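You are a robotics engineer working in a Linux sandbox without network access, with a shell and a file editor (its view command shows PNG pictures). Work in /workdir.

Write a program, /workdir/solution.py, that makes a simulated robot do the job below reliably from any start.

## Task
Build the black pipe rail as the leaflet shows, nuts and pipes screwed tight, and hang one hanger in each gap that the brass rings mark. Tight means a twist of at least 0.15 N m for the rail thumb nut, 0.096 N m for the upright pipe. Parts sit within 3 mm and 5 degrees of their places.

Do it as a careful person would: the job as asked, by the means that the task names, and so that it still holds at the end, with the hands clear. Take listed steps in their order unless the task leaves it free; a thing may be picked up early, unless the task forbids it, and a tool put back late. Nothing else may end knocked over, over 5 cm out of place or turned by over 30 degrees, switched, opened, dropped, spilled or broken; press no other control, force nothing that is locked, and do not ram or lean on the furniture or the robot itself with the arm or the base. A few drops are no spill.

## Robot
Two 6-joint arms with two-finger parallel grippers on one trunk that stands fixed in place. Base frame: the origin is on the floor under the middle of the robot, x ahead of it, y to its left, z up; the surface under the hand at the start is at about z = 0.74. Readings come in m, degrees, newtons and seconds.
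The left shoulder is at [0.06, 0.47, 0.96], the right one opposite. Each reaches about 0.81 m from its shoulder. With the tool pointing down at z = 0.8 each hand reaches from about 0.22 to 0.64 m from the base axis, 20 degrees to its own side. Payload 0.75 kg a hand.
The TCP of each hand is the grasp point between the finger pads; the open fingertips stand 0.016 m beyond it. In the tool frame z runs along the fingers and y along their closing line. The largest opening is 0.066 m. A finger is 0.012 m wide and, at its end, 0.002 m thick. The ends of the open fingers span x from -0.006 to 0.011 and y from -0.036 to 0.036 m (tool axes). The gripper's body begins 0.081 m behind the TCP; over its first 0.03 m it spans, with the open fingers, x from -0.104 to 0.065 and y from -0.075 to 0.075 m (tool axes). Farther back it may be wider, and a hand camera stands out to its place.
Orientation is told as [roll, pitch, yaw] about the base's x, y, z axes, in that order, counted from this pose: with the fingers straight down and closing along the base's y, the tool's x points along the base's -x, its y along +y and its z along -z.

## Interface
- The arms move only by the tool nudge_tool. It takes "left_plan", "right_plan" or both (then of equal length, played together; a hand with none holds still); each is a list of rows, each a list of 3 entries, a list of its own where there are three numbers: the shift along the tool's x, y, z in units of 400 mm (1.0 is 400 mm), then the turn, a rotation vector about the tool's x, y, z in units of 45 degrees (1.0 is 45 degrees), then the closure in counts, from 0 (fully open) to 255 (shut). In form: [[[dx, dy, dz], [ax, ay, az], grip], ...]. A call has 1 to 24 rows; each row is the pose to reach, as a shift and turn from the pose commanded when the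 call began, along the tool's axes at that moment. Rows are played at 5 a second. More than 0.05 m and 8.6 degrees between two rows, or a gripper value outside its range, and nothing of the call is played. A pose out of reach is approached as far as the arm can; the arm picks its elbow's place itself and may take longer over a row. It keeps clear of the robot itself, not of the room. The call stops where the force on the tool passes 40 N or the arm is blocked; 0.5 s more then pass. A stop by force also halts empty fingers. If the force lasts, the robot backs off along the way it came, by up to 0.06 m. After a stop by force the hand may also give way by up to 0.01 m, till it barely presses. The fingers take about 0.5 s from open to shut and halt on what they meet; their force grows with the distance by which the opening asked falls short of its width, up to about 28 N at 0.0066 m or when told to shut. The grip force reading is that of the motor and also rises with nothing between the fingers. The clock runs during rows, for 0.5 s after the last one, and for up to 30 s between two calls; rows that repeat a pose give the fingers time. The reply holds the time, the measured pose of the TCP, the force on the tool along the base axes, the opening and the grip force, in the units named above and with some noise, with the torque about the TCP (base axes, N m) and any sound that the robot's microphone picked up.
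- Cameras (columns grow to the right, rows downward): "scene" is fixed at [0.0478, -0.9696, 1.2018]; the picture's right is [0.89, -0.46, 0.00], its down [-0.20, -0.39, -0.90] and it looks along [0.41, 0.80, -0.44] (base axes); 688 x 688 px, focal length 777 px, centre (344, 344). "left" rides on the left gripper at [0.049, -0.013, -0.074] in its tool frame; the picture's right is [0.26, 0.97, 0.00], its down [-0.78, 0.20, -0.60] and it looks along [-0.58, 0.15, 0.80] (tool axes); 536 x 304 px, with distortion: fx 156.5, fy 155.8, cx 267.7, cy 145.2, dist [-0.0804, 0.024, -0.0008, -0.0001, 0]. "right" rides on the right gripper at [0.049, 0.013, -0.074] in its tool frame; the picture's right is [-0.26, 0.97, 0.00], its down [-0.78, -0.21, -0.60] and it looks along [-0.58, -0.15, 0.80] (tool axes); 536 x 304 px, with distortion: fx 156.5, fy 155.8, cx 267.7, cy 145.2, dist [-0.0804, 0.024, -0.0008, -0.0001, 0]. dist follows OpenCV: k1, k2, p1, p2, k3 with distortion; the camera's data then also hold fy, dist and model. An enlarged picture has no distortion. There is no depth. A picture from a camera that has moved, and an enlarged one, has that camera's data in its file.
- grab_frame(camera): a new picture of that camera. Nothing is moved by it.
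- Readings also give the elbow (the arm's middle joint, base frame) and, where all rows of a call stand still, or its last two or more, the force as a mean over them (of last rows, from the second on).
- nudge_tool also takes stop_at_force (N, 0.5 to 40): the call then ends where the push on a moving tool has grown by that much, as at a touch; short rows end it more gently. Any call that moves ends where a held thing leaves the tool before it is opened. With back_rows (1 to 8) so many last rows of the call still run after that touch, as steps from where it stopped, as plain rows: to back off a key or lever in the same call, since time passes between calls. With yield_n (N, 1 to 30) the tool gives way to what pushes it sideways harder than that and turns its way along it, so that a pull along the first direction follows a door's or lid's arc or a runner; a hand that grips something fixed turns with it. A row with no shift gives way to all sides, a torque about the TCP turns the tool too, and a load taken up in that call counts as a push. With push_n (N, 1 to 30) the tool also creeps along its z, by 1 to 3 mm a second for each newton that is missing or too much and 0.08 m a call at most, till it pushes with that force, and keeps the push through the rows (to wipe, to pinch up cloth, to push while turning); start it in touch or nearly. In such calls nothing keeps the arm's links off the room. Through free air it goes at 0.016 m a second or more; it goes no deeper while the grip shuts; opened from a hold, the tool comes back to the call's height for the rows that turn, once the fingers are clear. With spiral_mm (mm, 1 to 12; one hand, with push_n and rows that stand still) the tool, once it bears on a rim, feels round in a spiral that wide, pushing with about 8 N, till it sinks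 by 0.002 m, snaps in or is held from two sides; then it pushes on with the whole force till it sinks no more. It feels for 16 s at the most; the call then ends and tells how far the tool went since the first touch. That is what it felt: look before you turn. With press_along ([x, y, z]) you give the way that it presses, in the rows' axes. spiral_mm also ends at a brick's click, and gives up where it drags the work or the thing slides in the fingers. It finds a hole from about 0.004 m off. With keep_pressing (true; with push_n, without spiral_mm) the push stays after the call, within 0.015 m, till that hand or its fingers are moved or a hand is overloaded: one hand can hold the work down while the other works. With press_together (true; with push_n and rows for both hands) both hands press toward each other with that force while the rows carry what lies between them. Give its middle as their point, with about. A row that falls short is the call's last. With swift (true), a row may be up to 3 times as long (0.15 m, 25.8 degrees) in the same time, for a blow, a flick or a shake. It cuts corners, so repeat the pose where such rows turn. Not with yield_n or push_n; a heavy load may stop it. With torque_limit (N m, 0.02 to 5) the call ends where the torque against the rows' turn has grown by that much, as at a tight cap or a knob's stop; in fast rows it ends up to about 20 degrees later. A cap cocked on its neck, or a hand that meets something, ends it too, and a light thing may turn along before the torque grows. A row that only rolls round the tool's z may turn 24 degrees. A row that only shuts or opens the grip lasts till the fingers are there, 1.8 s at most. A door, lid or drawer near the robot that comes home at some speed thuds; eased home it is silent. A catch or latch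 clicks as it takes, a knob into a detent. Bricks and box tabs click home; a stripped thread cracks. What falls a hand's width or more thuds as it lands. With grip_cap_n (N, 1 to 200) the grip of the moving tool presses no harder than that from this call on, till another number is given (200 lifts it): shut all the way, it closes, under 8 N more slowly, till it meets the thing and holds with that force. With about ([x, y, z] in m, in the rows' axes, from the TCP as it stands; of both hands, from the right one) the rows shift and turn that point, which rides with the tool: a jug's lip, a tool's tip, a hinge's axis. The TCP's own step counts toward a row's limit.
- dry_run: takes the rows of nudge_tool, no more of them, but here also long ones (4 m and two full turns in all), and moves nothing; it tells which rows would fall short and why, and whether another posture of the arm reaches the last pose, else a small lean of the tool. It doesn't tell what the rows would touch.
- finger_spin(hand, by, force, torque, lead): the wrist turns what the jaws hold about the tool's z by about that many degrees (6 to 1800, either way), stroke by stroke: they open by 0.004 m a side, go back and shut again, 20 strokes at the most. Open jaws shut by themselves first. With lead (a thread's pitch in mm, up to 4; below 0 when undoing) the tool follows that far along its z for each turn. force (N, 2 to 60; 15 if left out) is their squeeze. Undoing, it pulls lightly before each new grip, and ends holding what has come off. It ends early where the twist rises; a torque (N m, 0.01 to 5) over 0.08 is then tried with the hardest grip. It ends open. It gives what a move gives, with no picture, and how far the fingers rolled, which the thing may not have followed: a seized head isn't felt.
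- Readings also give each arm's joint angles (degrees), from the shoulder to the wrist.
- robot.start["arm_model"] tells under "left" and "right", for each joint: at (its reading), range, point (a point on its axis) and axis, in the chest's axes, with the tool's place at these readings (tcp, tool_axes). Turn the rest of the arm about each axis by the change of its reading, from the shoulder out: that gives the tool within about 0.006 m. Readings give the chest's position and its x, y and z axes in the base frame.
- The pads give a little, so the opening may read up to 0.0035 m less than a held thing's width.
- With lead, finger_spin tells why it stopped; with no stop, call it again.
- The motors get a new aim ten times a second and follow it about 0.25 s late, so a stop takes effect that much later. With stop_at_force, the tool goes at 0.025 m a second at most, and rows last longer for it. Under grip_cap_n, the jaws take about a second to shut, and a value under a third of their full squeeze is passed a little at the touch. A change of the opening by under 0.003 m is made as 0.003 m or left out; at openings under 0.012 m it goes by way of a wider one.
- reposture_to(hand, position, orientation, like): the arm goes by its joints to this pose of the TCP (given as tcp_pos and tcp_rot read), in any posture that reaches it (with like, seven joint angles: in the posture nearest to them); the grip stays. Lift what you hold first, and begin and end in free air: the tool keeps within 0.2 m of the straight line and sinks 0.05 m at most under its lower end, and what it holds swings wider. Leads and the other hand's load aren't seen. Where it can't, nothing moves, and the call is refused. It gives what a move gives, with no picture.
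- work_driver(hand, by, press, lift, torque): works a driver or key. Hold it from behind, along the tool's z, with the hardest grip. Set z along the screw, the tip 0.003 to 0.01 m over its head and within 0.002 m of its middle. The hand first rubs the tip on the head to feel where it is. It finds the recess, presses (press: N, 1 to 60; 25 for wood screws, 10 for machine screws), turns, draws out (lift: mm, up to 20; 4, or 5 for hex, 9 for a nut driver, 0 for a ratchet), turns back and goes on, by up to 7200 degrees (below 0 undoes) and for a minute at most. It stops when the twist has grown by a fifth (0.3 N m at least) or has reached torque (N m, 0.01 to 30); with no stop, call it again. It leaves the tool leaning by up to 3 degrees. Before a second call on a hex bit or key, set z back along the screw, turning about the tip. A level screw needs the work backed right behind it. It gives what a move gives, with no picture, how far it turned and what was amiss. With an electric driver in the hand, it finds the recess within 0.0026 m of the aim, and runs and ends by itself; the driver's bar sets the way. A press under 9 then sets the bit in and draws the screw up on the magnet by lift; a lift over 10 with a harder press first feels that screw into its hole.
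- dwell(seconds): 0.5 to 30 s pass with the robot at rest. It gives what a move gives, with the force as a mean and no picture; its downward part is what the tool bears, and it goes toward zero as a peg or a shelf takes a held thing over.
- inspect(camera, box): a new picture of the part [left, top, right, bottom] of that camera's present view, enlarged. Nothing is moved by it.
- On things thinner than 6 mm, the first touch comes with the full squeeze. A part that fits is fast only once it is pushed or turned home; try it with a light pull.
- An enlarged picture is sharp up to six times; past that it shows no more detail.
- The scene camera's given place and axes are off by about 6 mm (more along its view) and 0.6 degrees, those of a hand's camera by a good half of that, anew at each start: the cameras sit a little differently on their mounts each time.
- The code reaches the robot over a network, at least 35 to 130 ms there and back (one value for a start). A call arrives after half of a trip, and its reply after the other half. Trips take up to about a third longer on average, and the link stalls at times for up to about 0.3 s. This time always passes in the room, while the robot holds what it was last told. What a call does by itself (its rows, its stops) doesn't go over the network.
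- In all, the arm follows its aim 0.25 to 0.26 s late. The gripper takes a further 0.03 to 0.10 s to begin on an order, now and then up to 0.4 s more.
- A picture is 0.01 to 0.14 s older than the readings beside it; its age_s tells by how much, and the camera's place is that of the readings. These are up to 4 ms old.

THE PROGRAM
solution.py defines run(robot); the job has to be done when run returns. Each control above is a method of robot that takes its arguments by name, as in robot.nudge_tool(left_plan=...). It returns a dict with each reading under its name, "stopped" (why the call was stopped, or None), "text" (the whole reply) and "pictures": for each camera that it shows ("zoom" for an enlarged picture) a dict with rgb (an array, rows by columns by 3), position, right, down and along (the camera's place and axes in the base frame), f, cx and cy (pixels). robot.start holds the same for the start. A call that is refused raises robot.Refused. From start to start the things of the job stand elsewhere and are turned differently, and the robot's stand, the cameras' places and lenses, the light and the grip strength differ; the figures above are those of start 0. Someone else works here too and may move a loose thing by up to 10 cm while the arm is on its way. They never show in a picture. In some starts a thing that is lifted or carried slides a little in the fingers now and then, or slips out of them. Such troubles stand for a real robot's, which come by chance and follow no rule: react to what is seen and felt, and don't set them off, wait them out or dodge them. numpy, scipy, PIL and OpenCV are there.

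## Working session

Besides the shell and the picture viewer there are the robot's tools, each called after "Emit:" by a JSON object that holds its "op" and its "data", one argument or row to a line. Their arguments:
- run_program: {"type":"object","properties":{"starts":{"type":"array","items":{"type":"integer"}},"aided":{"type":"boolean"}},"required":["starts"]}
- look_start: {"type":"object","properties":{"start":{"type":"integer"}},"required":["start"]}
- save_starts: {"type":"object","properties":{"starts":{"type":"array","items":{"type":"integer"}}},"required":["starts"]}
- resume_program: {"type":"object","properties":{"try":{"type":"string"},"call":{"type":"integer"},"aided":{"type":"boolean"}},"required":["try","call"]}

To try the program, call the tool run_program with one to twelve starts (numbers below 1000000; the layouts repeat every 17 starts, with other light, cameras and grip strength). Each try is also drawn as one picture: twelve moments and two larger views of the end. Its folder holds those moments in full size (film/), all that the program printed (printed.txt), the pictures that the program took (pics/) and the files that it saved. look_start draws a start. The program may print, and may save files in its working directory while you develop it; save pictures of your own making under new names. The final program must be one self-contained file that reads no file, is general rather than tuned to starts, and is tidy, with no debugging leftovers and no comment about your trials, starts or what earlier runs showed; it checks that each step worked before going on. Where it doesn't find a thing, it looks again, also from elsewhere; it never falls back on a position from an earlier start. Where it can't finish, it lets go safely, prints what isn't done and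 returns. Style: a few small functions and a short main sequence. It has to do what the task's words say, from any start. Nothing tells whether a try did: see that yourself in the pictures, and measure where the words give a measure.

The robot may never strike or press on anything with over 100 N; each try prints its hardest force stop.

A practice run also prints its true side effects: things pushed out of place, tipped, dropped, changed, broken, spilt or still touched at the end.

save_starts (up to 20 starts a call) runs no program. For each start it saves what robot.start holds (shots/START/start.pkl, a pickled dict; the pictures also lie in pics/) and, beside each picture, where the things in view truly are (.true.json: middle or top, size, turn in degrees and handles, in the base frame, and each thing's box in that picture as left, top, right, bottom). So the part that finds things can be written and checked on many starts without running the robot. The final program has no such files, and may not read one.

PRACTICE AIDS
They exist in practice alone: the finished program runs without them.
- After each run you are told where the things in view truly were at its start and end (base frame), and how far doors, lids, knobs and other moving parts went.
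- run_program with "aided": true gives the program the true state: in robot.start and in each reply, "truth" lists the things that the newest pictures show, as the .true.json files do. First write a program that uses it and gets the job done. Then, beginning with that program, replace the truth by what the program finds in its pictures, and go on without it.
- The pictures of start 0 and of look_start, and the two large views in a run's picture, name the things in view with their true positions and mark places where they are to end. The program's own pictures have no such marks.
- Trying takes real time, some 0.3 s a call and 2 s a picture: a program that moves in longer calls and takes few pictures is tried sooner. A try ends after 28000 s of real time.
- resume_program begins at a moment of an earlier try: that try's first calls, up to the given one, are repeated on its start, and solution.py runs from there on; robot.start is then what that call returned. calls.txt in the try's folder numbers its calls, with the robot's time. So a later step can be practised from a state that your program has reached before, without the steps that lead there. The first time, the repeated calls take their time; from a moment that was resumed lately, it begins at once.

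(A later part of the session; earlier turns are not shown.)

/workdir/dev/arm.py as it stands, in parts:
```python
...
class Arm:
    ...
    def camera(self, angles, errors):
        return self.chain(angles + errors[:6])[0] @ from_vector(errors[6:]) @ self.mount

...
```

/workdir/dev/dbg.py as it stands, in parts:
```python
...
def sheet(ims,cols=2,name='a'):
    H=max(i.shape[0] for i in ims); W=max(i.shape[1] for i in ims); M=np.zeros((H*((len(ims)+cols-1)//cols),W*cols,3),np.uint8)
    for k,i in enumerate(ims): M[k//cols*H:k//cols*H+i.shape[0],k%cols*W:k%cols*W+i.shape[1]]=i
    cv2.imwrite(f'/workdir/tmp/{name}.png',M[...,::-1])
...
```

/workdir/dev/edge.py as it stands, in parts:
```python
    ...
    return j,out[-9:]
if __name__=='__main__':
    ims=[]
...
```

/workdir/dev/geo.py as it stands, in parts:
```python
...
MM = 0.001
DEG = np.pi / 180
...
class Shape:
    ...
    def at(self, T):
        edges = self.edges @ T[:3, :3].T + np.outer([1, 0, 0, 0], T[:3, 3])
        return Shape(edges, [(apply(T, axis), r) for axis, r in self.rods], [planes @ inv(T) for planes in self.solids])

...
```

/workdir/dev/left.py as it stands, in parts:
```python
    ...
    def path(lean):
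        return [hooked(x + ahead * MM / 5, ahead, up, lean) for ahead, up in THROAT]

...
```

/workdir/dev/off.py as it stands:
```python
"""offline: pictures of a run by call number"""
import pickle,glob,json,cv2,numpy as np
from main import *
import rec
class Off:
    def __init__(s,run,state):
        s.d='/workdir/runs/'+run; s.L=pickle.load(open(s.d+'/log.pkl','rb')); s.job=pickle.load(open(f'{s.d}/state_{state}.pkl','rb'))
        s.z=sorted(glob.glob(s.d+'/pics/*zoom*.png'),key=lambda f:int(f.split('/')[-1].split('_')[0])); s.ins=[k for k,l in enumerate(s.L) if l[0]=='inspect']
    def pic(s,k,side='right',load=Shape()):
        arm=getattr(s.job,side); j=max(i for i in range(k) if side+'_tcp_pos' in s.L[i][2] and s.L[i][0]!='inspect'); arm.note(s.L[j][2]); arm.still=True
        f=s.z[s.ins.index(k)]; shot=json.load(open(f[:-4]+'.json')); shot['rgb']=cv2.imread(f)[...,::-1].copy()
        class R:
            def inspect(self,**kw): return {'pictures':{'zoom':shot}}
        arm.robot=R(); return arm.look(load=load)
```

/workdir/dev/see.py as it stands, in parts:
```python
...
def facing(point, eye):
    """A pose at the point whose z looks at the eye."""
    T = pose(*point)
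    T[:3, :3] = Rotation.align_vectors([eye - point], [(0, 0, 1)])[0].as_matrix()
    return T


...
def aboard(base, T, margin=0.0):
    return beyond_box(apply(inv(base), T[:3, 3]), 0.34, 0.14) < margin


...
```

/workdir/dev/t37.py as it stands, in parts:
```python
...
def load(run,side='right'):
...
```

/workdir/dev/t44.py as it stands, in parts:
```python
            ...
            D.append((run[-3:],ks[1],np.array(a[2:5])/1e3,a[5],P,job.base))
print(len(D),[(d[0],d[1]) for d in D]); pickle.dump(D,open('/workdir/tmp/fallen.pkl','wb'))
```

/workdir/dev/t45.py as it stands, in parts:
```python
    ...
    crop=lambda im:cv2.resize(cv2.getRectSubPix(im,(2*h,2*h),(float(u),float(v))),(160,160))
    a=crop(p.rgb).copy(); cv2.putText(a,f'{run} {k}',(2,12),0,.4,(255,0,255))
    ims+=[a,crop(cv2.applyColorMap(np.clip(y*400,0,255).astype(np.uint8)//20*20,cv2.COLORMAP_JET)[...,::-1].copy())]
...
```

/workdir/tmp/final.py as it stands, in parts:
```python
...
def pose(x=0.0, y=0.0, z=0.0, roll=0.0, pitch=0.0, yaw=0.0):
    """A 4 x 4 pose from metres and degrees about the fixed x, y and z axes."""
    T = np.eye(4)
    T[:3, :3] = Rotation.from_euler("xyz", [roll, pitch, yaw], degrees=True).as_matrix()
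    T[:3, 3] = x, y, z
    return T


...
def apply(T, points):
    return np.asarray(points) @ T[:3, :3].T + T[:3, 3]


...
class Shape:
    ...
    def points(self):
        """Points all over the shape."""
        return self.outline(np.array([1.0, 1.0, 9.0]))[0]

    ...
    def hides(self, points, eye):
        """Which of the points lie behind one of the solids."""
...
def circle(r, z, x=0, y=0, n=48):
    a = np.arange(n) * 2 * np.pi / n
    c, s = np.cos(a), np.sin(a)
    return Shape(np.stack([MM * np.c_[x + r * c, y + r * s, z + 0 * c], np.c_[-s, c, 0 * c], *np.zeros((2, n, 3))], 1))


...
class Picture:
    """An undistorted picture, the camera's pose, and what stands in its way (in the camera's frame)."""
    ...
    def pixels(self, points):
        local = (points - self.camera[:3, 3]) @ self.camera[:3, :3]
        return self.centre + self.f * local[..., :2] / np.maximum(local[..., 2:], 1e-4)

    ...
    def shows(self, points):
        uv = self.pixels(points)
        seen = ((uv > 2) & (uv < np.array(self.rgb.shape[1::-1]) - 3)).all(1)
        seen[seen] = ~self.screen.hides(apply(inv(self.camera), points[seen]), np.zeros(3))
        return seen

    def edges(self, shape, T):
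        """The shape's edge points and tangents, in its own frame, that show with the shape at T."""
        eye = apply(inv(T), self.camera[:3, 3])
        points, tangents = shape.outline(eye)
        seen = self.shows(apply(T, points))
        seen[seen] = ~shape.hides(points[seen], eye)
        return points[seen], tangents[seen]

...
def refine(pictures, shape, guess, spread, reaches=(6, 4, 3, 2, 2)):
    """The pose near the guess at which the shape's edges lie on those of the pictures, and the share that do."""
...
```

```bash
cd /workdir/dev; cat drag.py left.py
```

```text
from see import *

# ---------------------------------------------------------------- planning how to slide the base; a place is its x, y and yaw

def turned(vectors, yaw):
    c, s = np.cos(yaw * DEG), np.sin(yaw * DEG)
    return np.stack([vectors[..., 0] * c - vectors[..., 1] * s, vectors[..., 0] * s + vectors[..., 1] * c], -1)


def overreach(places, arm, points, reach, yaws, edge):
    """By how many metres the base at these places would be out of reach, turned away, too near, or have feet off the table."""
    yaw = (places[:, 2] + 90) % 180 - 90
    over = [norm(places[:, :2] + turned(np.array(point), yaw) - arm.pivots[0, :2], axis=1) - reach for point in points]
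    post = places[:, 0] - POST * np.cos(yaw * DEG)
    foot = post - 0.018 - 0.045 * abs(np.sin(yaw * DEG))
    over += [0.003 * (yaws[0] - yaw), 0.003 * (yaw - yaws[1]), 0.265 - post, 3 * (edge + 0.016 - foot)]
    return np.maximum(over, 0).sum(0)


def trailed(places, moves):
    """Where the base comes to lie by the moves, each a point of the base and the shift of that point."""
    lever, shifts = turned(moves[:, :2], places[:, 2]), moves[:, 2:]
    swing = lever[:, 0] * shifts[:, 1] - lever[:, 1] * shifts[:, 0]
    yaw = places[:, 2] + swing / (0.145 ** 2 + (lever ** 2).sum(1)) / DEG
    return np.c_[places[:, :2] + lever + shifts - turned(moves[:, :2], yaw), yaw]


def plan_slide(obstacles, base, handles, shoulder, reach, misplaced):
    """The moves by the handles that leave the base least misplaced, brush few things and stretch the arm little beyond reach."""
    brushed = np.array([box_sums(obstacles, 0.34, 0.14, yaw) + 0.1 * box_sums(obstacles, 0.37, 0.17, yaw)
                        for yaw in range(0, 180, 2)], np.float32)

    def toll(places):
        i, j = np.clip((places[:, :2] - AREA[0, 0]) / CELL + 0.5, 0, np.array(obstacles.shape) - 1).astype(int).T
        return 1 + 3e4 * brushed[np.round(places[:, 2] / 2).astype(int) % 90, i, j]
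    moves = np.array([(*handle, *turned(np.array([0.016, 0]), way)) for handle in handles for way in range(0, 360, 30)])
    places, spent, plans = np.array([[*base[:2, 3], yaw_of(base)]]), np.zeros(1), np.zeros((1, 0), int)
    best = (np.inf, [])
    for _ in range(40):
        total = spent + 2e4 * misplaced(places) + 30 * toll(places)
        best = min(best, (total.min(), list(plans[total.argmin()])))
        kept = np.argsort(total)[:2500]
        before, move = np.repeat(kept, len(moves)), np.tile(np.arange(len(moves)), len(kept))
        grip = places[before, :2] + turned(moves[move, :2], places[before, 2]) - shoulder
        places, stretch = trailed(places[before], moves[move]), np.maximum(norm(grip, axis=1), norm(grip + moves[move, 2:], axis=1))
        change = np.minimum(600 * norm(moves[plans[before, -1]] - moves[move], axis=1), 25) if plans.size else 120
        spent = spent[before] + toll(places) + change + (75 * np.maximum(stretch - reach, 0)) ** 3
        order = np.argsort(spent)
        cells = np.round(np.c_[places / (0.008, 0.008, 4), move // 12][order]) @ (1, 1e3, 1e6, 1e9)
        kept = order[np.unique(cells, return_index=True)[1]]
        places, spent, plans = places[kept], spent[kept], np.c_[plans[before[kept]], move[kept]]
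    return moves[best[1]]


def first_pull(base, plan, trail):
    """The base's poses along as much of the plan as one grip can do, and further by the share of a move that the soft arm trails."""
    moves = plan[np.cumsum(norm(plan - plan[0], axis=1) > 0.0165) == 0][:7]
    places = [np.array([[*base[:2, 3], yaw_of(base)]])]
    for move in np.r_[moves, moves[-1:] * (1, 1, trail, trail)]:
        places.append(trailed(places[-1], move[None]))
    return [pose(x, y, base[2, 3], yaw=yaw) for x, y, yaw in np.concatenate(places)]


def stud_holds(arm, path, stud):
    """The tool's poses that take a stud along the path: the fingers close along the pull and lean as far as the reach needs."""
    points = np.array([apply(T, (*stud, 0)) for T in path])
    stretch = norm(points[:, :2] - arm.pivots[0, :2], axis=1).max()
    tilt, heading = np.arcsin(np.clip((stretch - 0.53) / 0.21, 0, 0.6)) / DEG, arm.heading(points[0])
    turn = (np.arctan2(*(points[-1] - points[0])[1::-1]) / DEG - heading) % 180 - 90
    hand = hand_pose(0, 0, (13 + tilt / 6) * MM, heading, tilt) @ pose(yaw=-turn) @ pose(-3 * MM, 0, -10 * MM)
    return [pose(*point) @ hand for point in points]


def brace_holds(arm, path, end):
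    """The tool's poses that take the brace along the path, with the hand's long side toward the farther pipe."""
    return [T @ hand_pose(end[0] / 2, 0, 54 * MM, 180 * (end[0] > 0)) for T in path]


Handles = namedtuple("Handles", "points holds opening trail")
STUDS = Handles(np.array([(x, y) for x in (-POST, POST) for y in (-STUD, STUD)]), stud_holds, 26, 0.4)
BRACE_ENDS = Handles(np.array([(-0.06, 0), (0.06, 0)]), brace_holds, 60, 1.0)


def pull(arm, holds, opening):
    """Grips at the first pose and moves through the others, higher outward since the soft arm sinks. Tells whether the grip held."""
    outward = unit(holds[-1][:2, 3] - holds[0][:2, 3]) @ unit(holds[0][:2, 3] - arm.pivots[0, :2])
    arm.grip(opening)
    arm.travel(arm.drawn_in(above(holds[0], 40)), 0.96)
    arm.arrive(holds[0], (1.5, 2, 3))
    if arm.grip(0) > 3:
        g=arm.gap  #D
        arm.follow([arm.reaching(above(hold, 5 * outward), arm.angles) for hold in holds[1:]], may_stop=True)
        print('  pulled',((arm.tool-holds[-1])[:3,3]*1e3).round(),arm.force,'gap',g,arm.gap)  #D
    held = arm.gap > 3 * MM
    arm.grip(opening, leading=0)
    arm.move(arm.drawn_in(above(arm.tool, 40)))
    arm.grip(OPEN)
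    return held
from task import *

# ---------------------------------------------------------------- the left hand's work, watched by the right camera

REST = {"left": hand_pose(0.3, 0.3, 1.05), "right": hand_pose(0.3, -0.5, 1.05)}
LOOKOUTS = [(0.38, 0.22, -90), (0.44, 0.30, -90), (0.34, 0.14, -90), (0.36, 0.24, 0), (0.46, 0.16, 0)]
RAIL_PLACE = pose(z=143 * MM)
GAPS = 0.081, 0.048, 0.016, -0.016, -0.048, -0.081
THROAT = [(-54, 58), (-42, 62), (-36, 63.5), (-30, 65), (-24, 67), (-19, 69.5), (-14, 72.5), (-9.5, 75.3), (-6, 78), (-3.5, 81), (-1.5, 84.5)]
HIGH = 1.0


def backed(tool, mm):
    return tool @ pose(z=-mm * MM)


def calibrate_left(job):
    job.right.travel(REST["right"], 1.05)
    job.across = calibrate(job.left, job.built, job.base, 0.22, 40) @ inv(job.base)


def find_rail(arm):
    for x, y, yaw in LOOKOUTS:
        arm.travel(hand_pose(x, y, 1.02, yaw, -5), 1.02)
        for guess in spots(arm.look(), RAIL_LOOK, (AREA[..., 0] > 0.24) & (AREA[..., 1] > 0)):
            T, share = sight(arm, RAIL, guess, 20, turns=(-2, 0, 2))
            print('rail',(T[:3,3]*1e3).round(1),'%.1f %.2f'%(yaw_of(T),share))  #D
            if share > RAIL_LOOK.least:
                return T
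    raise Trouble("the rail is not to be seen")


def find_hanger(arm):
    """The first of the hangers that stand in the row."""
    for x, y, yaw in LOOKOUTS:
        arm.travel(hand_pose(x, y, 1.02, yaw, -5), 1.02)
        middle = pose(0.39, 0.17, TRAY, yaw=90)
        picture = arm.look(apply(middle, [(0.14 * i, 0.2 * j, 0) for i in (1, -1) for j in (1, -1)]))
        T, share = fit([picture], HANGER, search([picture], HANGER, middle, (110, 220, 0), range(-9, 10, 3), 1.5), 4)
        row = [fit([picture], HANGER, T @ pose(y=0.034 * k), 8, spread=(5, 3, 1, 1, 0.5, 1)) for k in range(5, -1, -1)]
        print('row',(T[:3,3]*1e3).round(1),'%.2f'%share,np.round([s for _,s in row],2))  #D
        SEEN(arm,picture,HANGER,T,share)  #D
        if share > 0.52:
            return next((other for other, share in row if share > 0.56), T)
    raise Trouble("no hanger is to be seen")


def take_left(arm, name, T, hand, width):
    """Closes in along the fingers, grips and lifts."""
    arm.move(backed(T @ hand, 32), 10 * MM)
    if not arm.trace([backed(T @ hand, mm) for mm in (25, 18, 12, 6, 0)]):
        raise Trouble("the left hand is held up")
    seize(arm, name, T, hand, width)
    print('  lifted',arm.gap,arm.force)  #D


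def fetch_rail(arm):
    T, hand = find_rail(arm), pose(0.018, 0, 0.028, roll=-55) @ DOWN @ pose(z=-7 * MM)
    arm.grip(27)
    arm.travel(backed(level(T) @ hand, 45), HIGH)
    T0=T  #D
    T, share = sight(arm, RAIL, T, 8, spread=(2, 3, 3, 1, 0.5, 1))
    print('  near',R(T0,T),'%.2f'%share)  #D
    if share < 0.4:
        raise Trouble("the rail is no longer where it was")
    take_left(arm, "rail", T, hand, 16.5)


def hanger_grip(arm, T):
    """The tool's pose on the hanger at T, and the twist of both that keeps the hand off the robot's body."""
    for lean in 0, 6, 12:
        for tilt in 54, 48, 42:
            tips = hand_pose(-1 * MM, 0, 45 * MM, 180, tilt)
            hand, twist = tips @ pose(-3 * MM, 0, -16 * MM), tips @ pose(roll=lean) @ inv(tips)
            tool = pose(-5 * MM) @ T @ twist @ hand
            if all(arm.angles_for(above(tool, mm) @ pose(yaw=-4)) is not None for mm in (-3, 40)) and arm.clears_body(tool):
                print('  grip',tilt,lean) if lean or tilt<54 else 0  #D
                return hand, twist
    raise Trouble("the left hand does not get to the hanger")


def fetch_hanger(job):
    arm, T = job.left, find_hanger(job.left) if job.next_hanger is None else job.next_hanger
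    job.next_hanger = None
    hand, twist = hanger_grip(arm, T)
    arm.grip(18)
    for aside, span, spread in (pose(0.02, 0.06, 0.03), 8, (5, 2, 2, 1, 0.5, 1)), (pose(), 3, (0.5, 2, 1, 1, 0.3, 1)):
        arm.travel(backed(T @ aside @ twist @ hand, 45), 0.85 + 3 * aside[2, 3])
        T0=T  #D
        T, share = sight(arm, HANGER, T, span, spread=spread)
        print('  side',R(T0,T),'%.2f'%share)  #D
        if share < 0.4:
            raise Trouble("the hanger is no longer where it was")
    take_left(arm, "hanger", T @ twist, hand, 4.5)
    job.next_hanger = level(T) @ pose(y=-0.034)


def ends_of(shape, lowest):
    points = shape.points()
    return [points[(end * points[:, 0] > 0.08) & (points[:, 2] > lowest)] for end in (1, -1)]


def watch_from(job, x, azimuth, tilt, details):
    """Aims the right camera at the rail's place, x along it, and learns the base's pose from there."""
    view = job.base @ hand_pose(0, 0, 0, azimuth, tilt)
    eye = apply(job.base, (x, 0, 0.157)) - 0.26 * view[:3, :3] @ unit(np.array([-0.18, 0, 1]))
    view[:3, 3] += eye - (view @ job.right.mount)[:3, 3]
    job.right.travel(job.right.drawn_in(view), HIGH)
    T, share = sight(job.right, job.built, job.base, 8, details, spread=(3, 3, 2, 0.02, 0.02, 0.5))
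    print('  watch',R(job.base,T),'%.2f'%share)  #D
    if share < 0.4:
        raise Trouble("the base is not where it was")
    job.base = level(T)


def watched(job, shape, spread, details=None):
    """Learns how the load truly sits in the left hand. Tells whether it was seen."""
    arm = job.left
    arm.settle()
    if not holding(arm):
        raise Trouble("the part has left the hand")
    hand = inv(job.across) @ arm.tool
    screen = (fingers(arm.gap).at(hand) + job.built.at(job.base)).at(inv(job.right.tool))
    T, share = sight(job.right, shape, hand @ arm.load.held, 8, details, screen, turns=np.arange(-14, 15), spread=spread,
                     pivot=hand @ pose(z=10 * MM, roll=90))
    print('  watched',R(hand@arm.load.held,T),'%.2f'%share,'at',R(job.base,T))  #D
    if share > 0.4:
        arm.load = arm.load._replace(held=inv(hand) @ T)
    return share > 0.4


def left_goal(job, place):
    return tool_for(job.left, job.across @ job.base @ place)


def off_place(job, place):
    """The pose of the left hand's load as seen from a place."""
    return inv(job.across @ job.base @ place) @ job.left.tool @ job.left.load.held


def rail_at(job):
    """How far the rail is shifted and turned off its place, or None if it is not there."""
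    watch_from(job, 0, 80, 25, ends_of(job.built, 0.03))
    T, share = sight(job.right, RAIL, job.base @ RAIL_PLACE, 4, ends_of(RAIL, -1), spread=(1, 1, 2, 8, 1, 0.5))
    print('rail sits',R(job.base@RAIL_PLACE,T),'%.2f'%share)  #D
    return to_vector(inv(job.base @ RAIL_PLACE) @ T) if share > 0.4 else None


def put_rail(job):
    arm, view = job.left, (RAIL, (3, 3, 2, 1, 3, 3), ends_of(RAIL, -1))
    if not holding(arm):
        fetch_rail(arm)
    watch_from(job, 0, 80, 25, ends_of(job.built, 0.1))
    for _ in range(5):
        arm.travel(left_goal(job, above(RAIL_PLACE, 38)), HIGH)
        if not watched(job, *view):
            raise Trouble("the rail is not seen in the hand")
        arm.arrive(left_goal(job, above(RAIL_PLACE, 19)), (0.8, 2.5, 0.4))
        watched(job, *view)
        lower(arm, left_goal(job, above(RAIL_PLACE, 1)), 11)
        watched(job, *view)
        if apply(off_place(job, RAIL_PLACE), [(POST, 0, 0), (-POST, 0, 0)])[:, 2].max() < 6 * MM:
            arm.load = None
            arm.grip(50, leading=0)
            return arm.move(backed(arm.tool, 55), 10 * MM)
        arm.move(above(arm.tool, 25), 8 * MM)
    raise Trouble("the rail does not go onto the pipes")


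def fit_rail(job):
    if not job.retrying or holding(job.left) or rail_at(job) is None:
        put_rail(job)
    straighten_rail(job)
    job.built += RAIL.at(RAIL_PLACE)


def straighten_rail(job):
    """The rail can jam aslant on the pipes; a pinch at an elbow sets it upright."""
    arm = job.right
    for end in (-1, -1, 1, -1):
        off = rail_at(job)
        if off is None:
            raise Trouble("the rail is not on the pipes")
        if abs(off[2]) < 2.5 * MM and abs(off[3]) < 3 * DEG:
            return
        hold = job.base @ pose(end * 0.119) @ RAIL_PLACE @ pinch(21, 0, -3)
        arm.grip(50)
        arm.travel(above(hold, 30), HIGH)
        arm.arrive(hold)
        arm.grip(0)
        let_go(arm, OPEN, 50)
    raise Trouble("the rail does not stand upright")


def hooked(x, ahead, up, lean=0):
    """A hanger's place at x along the rail, with the rail's middle at these mm of its outline."""
    return RAIL_PLACE @ pose(x, 0, 28 * MM, pitch=lean, yaw=90) @ pose(-ahead * MM, 0, -up * MM)


def threading(job, x):
    """The hanger's places on its way over the rail, leaning as far as the elbow and the wrist need to stay bent."""
    def path(lean):
        return [hooked(x + ahead * MM / 5, ahead, up, lean) for ahead, up in THROAT]

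    def ease(lean):
        first, last = (job.left.angles_for(left_goal(job, path(lean)[k])) for k in (0, -1))
        return -np.inf if first is None or last is None else min(last[2] - 42, 2 * (first[4] - 12), 0) - 0.3 * abs(lean)
    lean=max(range(-10, 21, 5), key=ease); print('  lean',lean,round(ease(lean),1))  #D
    return path(max(range(-10, 21, 5), key=ease))


def hook_over(job, x):
    """Threads the held hanger over the rail, or draws it back out. Tells whether it is over."""
    arm, view = job.left, (HANGER, (4, 4, 1, 1, 1, 4))
    arm.travel(left_goal(job, threading(job, x)[0]), 0.96)
    if not watched(job, *view):
        raise Trouble("the hanger is not seen in the hand")
    path = threading(job, x)
    for stretch in path[:5], path[5:]:
        arm.trace([left_goal(job, place) for place in stretch])
        watched(job, *view)
    ahead, aside, up = apply(inv(off_place(job, RAIL_PLACE)), (x, 0, 28 * MM)) / MM
    if ahead > -6 and up > 77 and abs(aside) < 8:
        return True
    arm.trace([left_goal(job, place) for place in path[-3::-1]])
    return False


def watch_gap(job, x):
    points = job.built.points()
    watch_from(job, x, 40, 50, [points[(points[:, 2] > 0.1) & (points[:, 0] > x - 0.05)]])


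def hanger_in(job, x):
    """The pose on the base of the hanger that hangs in the gap at x, or None."""
    job.right.robot.dwell(seconds=2)
    T, share = sight(job.right, HANGER, job.base @ hooked(x, 0, 91), 10, load=job.screen())
    print('hung',R(job.base@hooked(x,0,91),T),'%.2f'%share)  #D
    return inv(job.base) @ T if share > 0.4 else None


def hang(job, x):
    arm, T = job.left, None
    if job.retrying and not holding(arm):
        watch_gap(job, x)
        T = hanger_in(job, x)
    if T is None:
        if not holding(arm):
            fetch_hanger(job)
        watch_gap(job, x)
        if not any(hook_over(job, x) for _ in range(4)):
            raise Trouble("the hanger does not go over the rail")
        arm.load = None
        arm.grip(18)
        arm.move(pose(*0.055 * job.base[:3, 1]) @ arm.tool, 10 * MM)
        T = hanger_in(job, x)
    if T is None:
        raise Trouble("the hanger does not hang")
    job.built += Shape(solids=HANGER.at(T).solids)
```

```bash
cd /workdir/dev; cat fs.py near.py; python near.py 057_start209 262 -283 1300 1450; python near.py 057_start213 495 -268 1500 1620; ls ../runs/057_start212 | head -30; tail -5 ../runs/057_start212/printed.txt
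```

```text
"""sheet of fit pictures: fs.py RUN n n n"""
import sys,glob,cv2,numpy as np,os
from dbg import sheet
ims=[]; run=None; W=int(os.environ.get('W',450))
for a in sys.argv[1:]:
    if '_' in a: run=glob.glob('/workdir/runs/'+a+'*')[0]; F=sorted(glob.glob(run+'/fits/*.jpg'),key=lambda f:int(os.path.basename(f)[:-4])); continue
    f=F[int(a)] if a[0]=='-' else glob.glob(run+'/pics/*%03d*.png'%int(a[1:]))[0] if a[0]=='p' else f'{run}/fits/{a}.jpg'
    im=cv2.imread(f)[...,::-1]; s=W/max(im.shape); ims.append(cv2.resize(im,None,fx=s,fy=s,interpolation=cv2.INTER_AREA))
if os.path.exists('/workdir/tmp/a.png'): os.remove('/workdir/tmp/a.png')
sheet(ims,min(len(ims),int(os.environ.get('C',3))))
import sys,re
run,x,y,a,b=sys.argv[1],*map(float,sys.argv[2:6])
import glob
for l in open(glob.glob('/workdir/runs/'+run+'*')[0]+'/fits.txt'):
    v=[float(s) for s in re.sub(r'[\[\]]',' ',l).split()]
    if a<=v[0]<=b and (v[2]-x)**2+(v[3]-y)**2<35**2: print(*[int(s) for s in v[:5]],v[5],end=' | ')
print()
1316 136 256 -276 740 0.85 | 1352 136 263 -277 742 0.47 | 1363 136 263 -283 741 0.5 | 1370 136 268 -281 742 0.4 | 1406 136 264 -279 742 0.45 | 1411 136 261 -283 762 0.55 | 1412 136 261 -283 762 0.55 | 1418 136 262 -283 761 0.56 | 1448 136 263 -277 742 0.48 | 
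1538 128 488 -264 742 0.27 | 1547 128 486 -258 742 0.25 | 1555 128 484 -270 744 0.23 | 1561 128 485 -266 744 0.29 | 1585 136 479 -259 744 0.28 | 1590 128 494 -268 755 0.81 | 1591 128 494 -268 755 0.81 | 1597 128 495 -268 754 0.91 | 
calls.txt
film
film.png
fits
fits.txt
log.pkl
out.txt
pics
printed.txt
solution.py
state_00.pkl
state_01.pkl
state_02.pkl
state_03.pkl
state_d0.pkl
state_d1.pkl
state_d2.pkl
state_d3.pkl
LOST 4
```

```bash
cd /workdir/dev; W=380 C=3 python fs.py 057_start209 1316 1411 1418 057_start213 1590 1597 1538; ls ../runs/057_start212/film; grep -n "" ../runs/057_start212/calls.txt | tail -2
```

```text
00_0s.png
01_75s.png
02_127s.png
03_246s.png
04_468s.png
05_647s.png
06_886s.png
07_1093s.png
08_1494s.png
09_2038s.png
10_2259s.png
11_2615s.png
2535:2535 2615.0 s dwell
2536:2536 2615.1 s inspect
```

View /workdir/tmp/a.png

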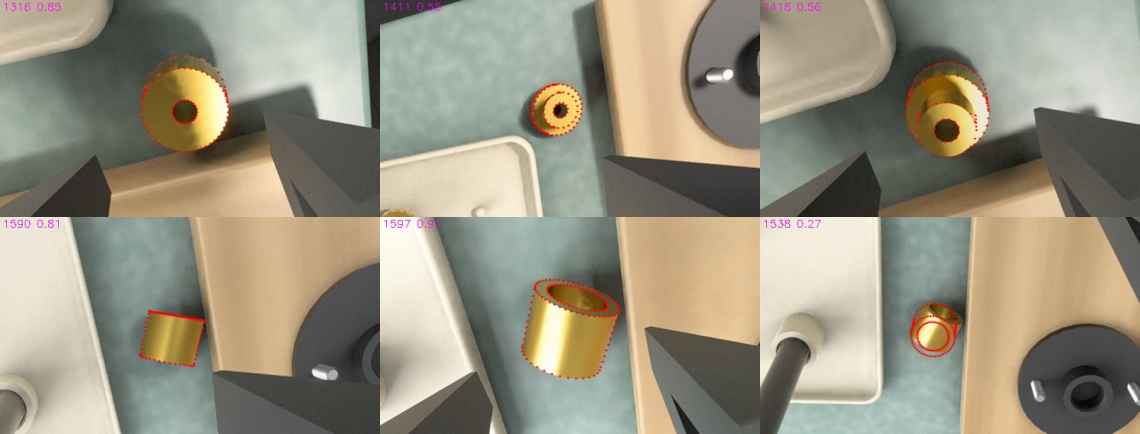

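```bash
cd /workdir/dev; cat dbg.py; cat > t46.py <<'E'
from off import *
from dbg import sheet
import time,sys
D=pickle.load(open('/workdir/tmp/fallen.pkl','rb'))
def yellow(picture, points):
    """1 for each point at which the picture shows brass, less than 0 where it shows something else."""
    _, g, b = cv2.split(cv2.remap(cv2.GaussianBlur(picture.rgb, (0, 0), 1), picture.pixels(points).astype(np.float32), None, cv2.INTER_LINEAR) + 4.0)
    cue = cv2.morphologyEx(np.clip(((g - b) / (g + b) - TH) / 0.04, -1, 1), cv2.MORPH_CLOSE, np.ones((5, 5)))
    return cue * picture.shows(points.reshape(-1, 3)).reshape(cue.shape)
TH=.29
RESTS=[pose(pitch=pitch, yaw=yaw) @ pose(z=-0.01) for pitch in range(50, 181, 13) for yaw in np.linspace(0, 360, int(26 * np.sin(pitch * DEG)) + 1, endpoint=False)]
def silhouette(pictures, shape, centre, span):
    shifts = np.mgrid[-span:span+1, -span:span+1, -span:span+1].reshape(3, -1).T * MM
    table = 0
    for picture in pictures:
        eye = picture.camera[:3, 3]; plane = facing(centre, eye)
        cells = apply(plane, np.dstack([*np.mgrid[-40:41, -40:41], np.zeros((81, 81))]) * MM)
        cue, behind = yellow(picture, cells), (cells + 0.1 * (cells - eye))[20:61, 20:61].reshape(-1, 3)
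        local = shifts @ plane[:3, :3]
        i, j = np.round(40 + local[:, :2] / MM / (1 - local[:, 2:] / norm(eye - centre))).astype(int).T
        kernels=[shape.at(pose(*centre) @ rest).hides(behind, eye).reshape(41, 41) * 1.0 for rest in RESTS]
        table += np.array([cv2.filter2D(cue, -1, k)[i, j] for k in kernels])
    k, s = np.unravel_index(table.argmax(), table.shape)
    return pose(*centre + shifts[s]) @ RESTS[k], table.max()/len(pictures)
if __name__=='__main__':
  a,b,c=map(int,sys.argv[1:4]); ims=[]; print(len(RESTS))
  for run,k,c,s,P,base in D[a:b:c]:
    P=[Picture(dict(rgb=p.rgb,f=p.f,cx=p.centre[0]+.5,cy=p.centre[1]+.5),p.camera,p.screen) for p in P]
    c=c.copy(); c[2]=.774 if aboard(base,pose(*c)) else .757
    t=time.time(); out=[]
    for name in 'nut','collar':
        T,v=silhouette(P,SHAPES[name],c,14); T,v=silhouette(P,SHAPES[name],apply(T,(0,0,.01)),3); T2,sh=refine(P,SHAPES[name],T,(2,2,2,8,8,.1),(4,3,2,2)); out.append((v,name,T,T2,sh))
    v,name,T,T2,sh=max(out,key=lambda o:o[0])
    print(run,k,'%.2f'%s,name,[round(o[0]) for o in out],(apply(T,(0,0,.01))*1e3).round(),'%.2f'%T[2,2],'edge %.2f %.2f'%(sh,T2[2,2]),'%.1fs'%(time.time()-t))
    for p in P:
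        im=p.rgb.copy(); m=apply(T,(0,0,.01)); u,v=p.pixels(m); h=int(.026*p.f/norm(p.camera[:3,3]-m))
        im=cv2.resize(cv2.getRectSubPix(im,(2*h,2*h),(float(u),float(v))),(160,160))
        for q in (p.pixels(apply(T,p.edges(SHAPES[name],T)[0]))-(u,v))*80/h+80: cv2.circle(im,tuple(int(x) for x in q),0,(255,0,0),-1)
        cv2.putText(im,f'{run} {k}',(2,12),0,.4,(255,0,255)); ims.append(im)
  sheet(ims,8)
E
python t46.py 0 79 4
```

```text
from geo import *
import pickle
np.set_printoptions(precision=2,suppress=True,linewidth=170)
U=np.repeat([1e3,1/DEG],3)
def tool(r,side='right'): return pose(*r[side+'_tcp_pos'],*r[side+'_tcp_rot'])@DOWN
def campose(p):
    T=np.eye(4); T[:3,:3]=Rotation.from_matrix(np.array([p['right'],p['down'],p['along']]).T).as_matrix(); T[:3,3]=p['position']; return T
def draw(pic,items,text='',sc=1.5,gamma=0.7):
    im=cv2.resize((255*(pic.rgb/255.)**gamma).astype(np.uint8),None,fx=sc,fy=sc,interpolation=cv2.INTER_CUBIC)
    for k,(shape,T) in enumerate(items):
        P,_=pic.edges(shape,T)
        for u,v in pic.pixels(apply(T,P)): cv2.circle(im,(int(((u+.5)*sc-.5)*16),int(((v+.5)*sc-.5)*16)),14,[(255,0,0),(0,90,255),(255,0,255)][k%3],-1,cv2.LINE_AA,4)
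    cv2.putText(im,text,(3,14),0,0.5,(255,0,255),1); return im
def sheet(ims,cols=2,name='a'):
    H=max(i.shape[0] for i in ims); W=max(i.shape[1] for i in ims); M=np.zeros((H*((len(ims)+cols-1)//cols),W*cols,3),np.uint8)
    for k,i in enumerate(ims): M[k//cols*H:k//cols*H+i.shape[0],k%cols*W:k%cols*W+i.shape[1]]=i
    cv2.imwrite(f'/workdir/tmp/{name}.png',M[...,::-1])
def fit_dims(make,d0,items,sd=1.0,reaches=(8,6,4,3,2,2),spread=(5,5,5,3,3,3)):
    """items: list of ([pictures],T). make(dims)->Shape with a fixed number of points"""
    d0=np.array(d0,float); nd=len(d0); x=np.zeros(nd+6*len(items))
    sp=np.r_[np.broadcast_to(sd,nd),np.tile(np.array(spread)/U,len(items))]
    for reach in reaches:
        S=make(d0+x[:nd]); pairs=[]
        for k,(pics,T0) in enumerate(items):
            T=T0@from_vector(x[nd+6*k:nd+6*k+6])
            for p in pics:
                eye=apply(inv(T),p.camera[:3,3]); P,t=S.outline(eye); seen=p.shows(apply(T,P))&~S.hides(P,eye)
                if not seen.any(): continue
                W=apply(T,P[seen]); uv=p.pixels(W); n=p.normals(W,t[seen]@T[:3,:3].T); o,w=p.nearest_edges(uv,n,reach)
                pairs.append((k,p,eye,seen,uv+o[:,None]*n,n,w))
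        cache={}
        def misses(x):
            key=x[:nd].tobytes()
            if key not in cache: cache[key]=make(d0+x[:nd])
            S=cache[key]
            return np.concatenate([((p.pixels(apply(items[k][1]@from_vector(x[nd+6*k:nd+6*k+6]),S.outline(eye)[0][seen]))-uv)*n).sum(1) for k,p,eye,seen,uv,n,w in pairs])
        x,cov=adjust(misses,np.concatenate([p[-1] for p in pairs]),x,sp,reach)
    print('dims',d0+x[:nd],'+-',np.sqrt(np.diag(cov))[:nd],'med %.2f'%np.median(abs(misses(x))))
    return make(d0+x[:nd]),[T@from_vector(x[nd+6*k:nd+6*k+6]) for k,(p,T) in enumerate(items)]
203
172 971 0.33 nut [-206, -256] [ 354. -285.  789.] 0.02 edge 0.00 0.02 2.4s
182 882 0.56 nut [392, 315] [ 242. -183.  788.] -1.00 edge 0.53 -1.00 2.4s
185 1074 0.59 nut [372, 306] [ 328. -458.  753.] -1.00 edge 0.58 -1.00 2.4s
185 1668 0.88 nut [16, -30] [ 492. -431.  766.] -0.90 edge 0.38 -0.89 2.4s
194 1156 0.47 nut [351, 261] [ 319. -289.  761.] -0.21 edge 0.47 -0.20 2.4s
194 1498 0.29 collar [201, 250] [ 418. -195.  775.] -1.00 edge 0.72 -1.00 2.3s
205 1357 0.72 nut [461, 383] [ 432. -214.  769.] 0.45 edge 0.51 0.40 2.3s
207 705 0.59 nut [404, 349] [ 416. -172.  774.] 0.02 edge 0.59 -0.00 2.3s
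208 530 0.56 nut [322, 236] [ 547. -278.  752.] 0.02 edge 0.56 -0.00 2.3s
208 1636 0.54 nut [293, 191] [ 426. -321.  752.] 0.02 edge 0.54 0.00 2.2s
209 835 0.69 nut [103, 39] [ 584. -225.  750.] 0.45 edge 0.69 0.36 2.2s
210 402 0.72 nut [424, 344] [ 516. -414.  755.] 0.45 edge 0.48 0.40 2.3s
210 1420 0.79 nut [462, 390] [ 426. -390.  757.] 0.45 edge 0.79 0.39 2.3s
212 906 0.66 nut [459, 389] [ 397. -158.  768.] 0.45 edge 0.48 0.40 2.3s
212 1788 0.30 nut [322, 228] [ 487. -282.  754.] 0.02 edge 0.41 -0.01 2.3s
212 2064 0.25 nut [24, -21] [ 442. -472.  764.] -0.97 edge 0.31 -0.98 2.4s
213 899 0.70 nut [401, 313] [ 406. -278.  749.] 0.24 edge 0.59 0.37 2.4s
213 1215 0.66 nut [469, 391] [ 385. -205.  772.] 0.45 edge 0.49 0.39 2.3s
214 417 0.62 nut [384, 321] [ 375. -389.  752.] -1.00 edge 0.65 -1.00 2.2s
214 686 0.18 nut [28, 17] [ 478. -500.  768.] -1.00 edge 0.39 -1.00 2.2s
```

View /workdir/tmp/a.png

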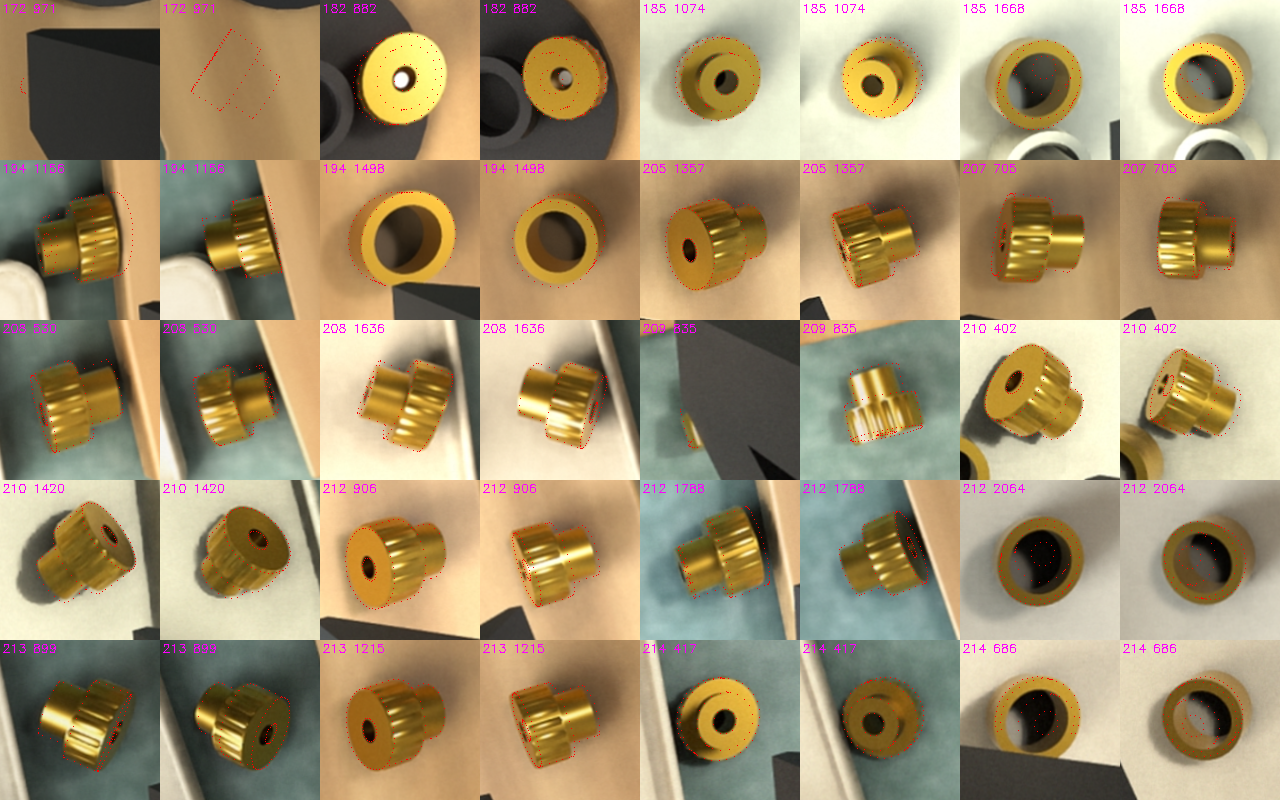

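```bash
cd /workdir/dev; cat > t47.py <<'E'
from off import *
import os
out=[]
for d in sorted(glob.glob('/workdir/runs/05[3457]_*')):
    if not os.path.exists(d+'/state_00.pkl') or not os.path.exists(d+'/log.pkl') or not glob.glob(d+'/pics/*zoom*.png'): continue
    try:
        o=Off(d.split('/')[-1],'00'); job=o.job
        ks=[k for k in o.ins if o.L[k][1]['box'][2]>500 and o.L[k][1]['box'][0]==0][9:11]; r=[]
        for k in ks:
            p=o.pic(k); pts=apply(job.base,[(x,y,0) for x in np.arange(-.1,.1,.005) for y in np.arange(-.06,.06,.005)]); pts=pts[p.shows(pts)]
            if len(pts)<50: continue
            c=cv2.remap(cv2.GaussianBlur(p.rgb,(0,0),1),p.pixels(pts)[None].astype(np.float32),None,1)[0]+4.; y=(c[:,1]-c[:,2])/(c[:,1]+c[:,2])
            a=p.rgb.reshape(-1,3)+4.; g=a[:,1]-a[:,0]; t=np.median(a[g>=np.percentile(g,85)],0)
            r=[*np.percentile(y,[50,95]),(t[1]-t[2])/(t[1]+t[2])]
        if r: out.append(r); print(d[-3:],np.round(r,2),end='; ')
    except Exception as e: print(d[-3:],'x',end='; ')
out=np.array(out); print(); print(out.min(0),out.max(0),np.std(out[:,0]),np.std(out[:,0]-out[:,2]))
E
python t47.py; python - <<'E'
import pickle,sys
sys.path.insert(0,'.')
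from off import *
D=pickle.load(open('/workdir/tmp/fallen.pkl','rb')); print([(i,d[0],d[1]) for i,d in enumerate(D) if d[0] in('205','207','213','214','206')])
E
```

```text
155 [0.22 0.24 0.05]; 156 [0.2  0.23 0.04]; 157 [0.19 0.23 0.04]; 158 [0.19 0.21 0.03]; 159 [0.2  0.22 0.03]; 160 [0.21 0.23 0.04]; 161 [0.1  0.16 0.  ]; 162 [0.12 0.13 0.02]; 163 [0.17 0.2  0.02]; 166 [0.17 0.19 0.03]; 168 [0.23 0.26 0.07]; 169 [0.17 0.19 0.02]; 170 [0.18 0.21 0.04]; 172 [0.21 0.23 0.04]; 173 [0.2  0.22 0.03]; 176 [0.18 0.2  0.01]; 177 [0.19 0.22 0.03]; 180 [0.21 0.23 0.06]; 181 [0.19 0.21 0.03]; 182 [0.2  0.24 0.06]; 184 [0.18 0.2  0.02]; 185 [0.17 0.2  0.02]; 188 [0.19 0.21 0.04]; 194 [0.2  0.22 0.04]; 205 [0.16 0.18 0.  ]; 206 [0.19 0.21 0.04]; 207 [0.19 0.21 0.02]; 208 [0.19 0.22 0.04]; 209 [0.14 0.16 0.05]; 210 [0.19 0.21 0.04]; 212 [0.14 0.16 0.01]; 213 [0.17 0.18 0.03]; 214 [0.19 0.22 0.04]; 
[0.1  0.13 0.  ] [0.23 0.26 0.07] 0.02748203266430977 0.020000176789074373
[(21, '205', 753), (22, '205', 875), (23, '205', 1228), (24, '205', 1357), (25, '205', 1820), (26, '205', 2042), (27, '207', 579), (28, '207', 705), (29, '207', 1072), (30, '207', 1142), (62, '213', 517), (63, '213', 793), (64, '213', 899), (65, '213', 905), (66, '213', 1011), (67, '213', 1017), (68, '213', 1215), (69, '213', 1591), (70, '213', 1687), (71, '214', 319), (72, '214', 417), (73, '214', 522), (74, '214', 619), (75, '214', 625), (76, '214', 686), (77, '214', 899), (78, '214', 905)]
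```

```bash
cd /workdir/dev; sed -i 's/^TH=.29/TH=.3/; s/a,b,c=map(int,sys.argv\[1:4\]); ims=\[\]/ims=[]/; s/in D\[a:b:c\]:/in [D[int(i)] for i in sys.argv[1:]]:/' t46.py; python t46.py 21 22 23 25 26 29 30 69 70 73 77 78
```

```text
203
205 753 0.71 nut [463, 433] [ 507. -334.  750.] 0.45 edge 0.68 0.39 2.2s
205 875 0.62 nut [369, 293] [ 430. -224.  775.] 0.02 edge 0.63 0.00 2.1s
205 1228 0.63 nut [402, 343] [ 448. -316.  775.] -1.00 edge 0.63 -1.00 2.1s
205 1820 0.51 collar [513, 592] [ 464. -336.  762.] 0.45 edge 0.91 0.57 2.1s
205 2042 0.48 collar [511, 580] [ 464. -336.  762.] 0.45 edge 0.86 0.57 2.1s
207 1072 0.40 nut [466, 412] [ 435. -285.  756.] -0.42 edge 0.52 -0.47 2.1s
207 1142 0.38 nut [444, 382] [ 435. -285.  755.] -0.42 edge 0.50 -0.47 2.1s
213 1591 0.81 collar [437, 481] [ 486. -264.  754.] 0.02 edge 0.81 -0.00 2.2s
213 1687 0.76 collar [437, 483] [ 486. -263.  753.] 0.02 edge 0.82 0.00 2.1s
214 522 0.47 nut [401, 352] [ 305. -383.  762.] -1.00 edge 0.52 -1.00 2.0s
214 899 0.31 nut [34, -21] [ 478. -500.  766.] -0.90 edge 0.35 -0.91 2.0s
214 905 0.26 nut [46, 13] [ 499. -448.  765.] -0.90 edge 0.35 -0.91 2.0s
```

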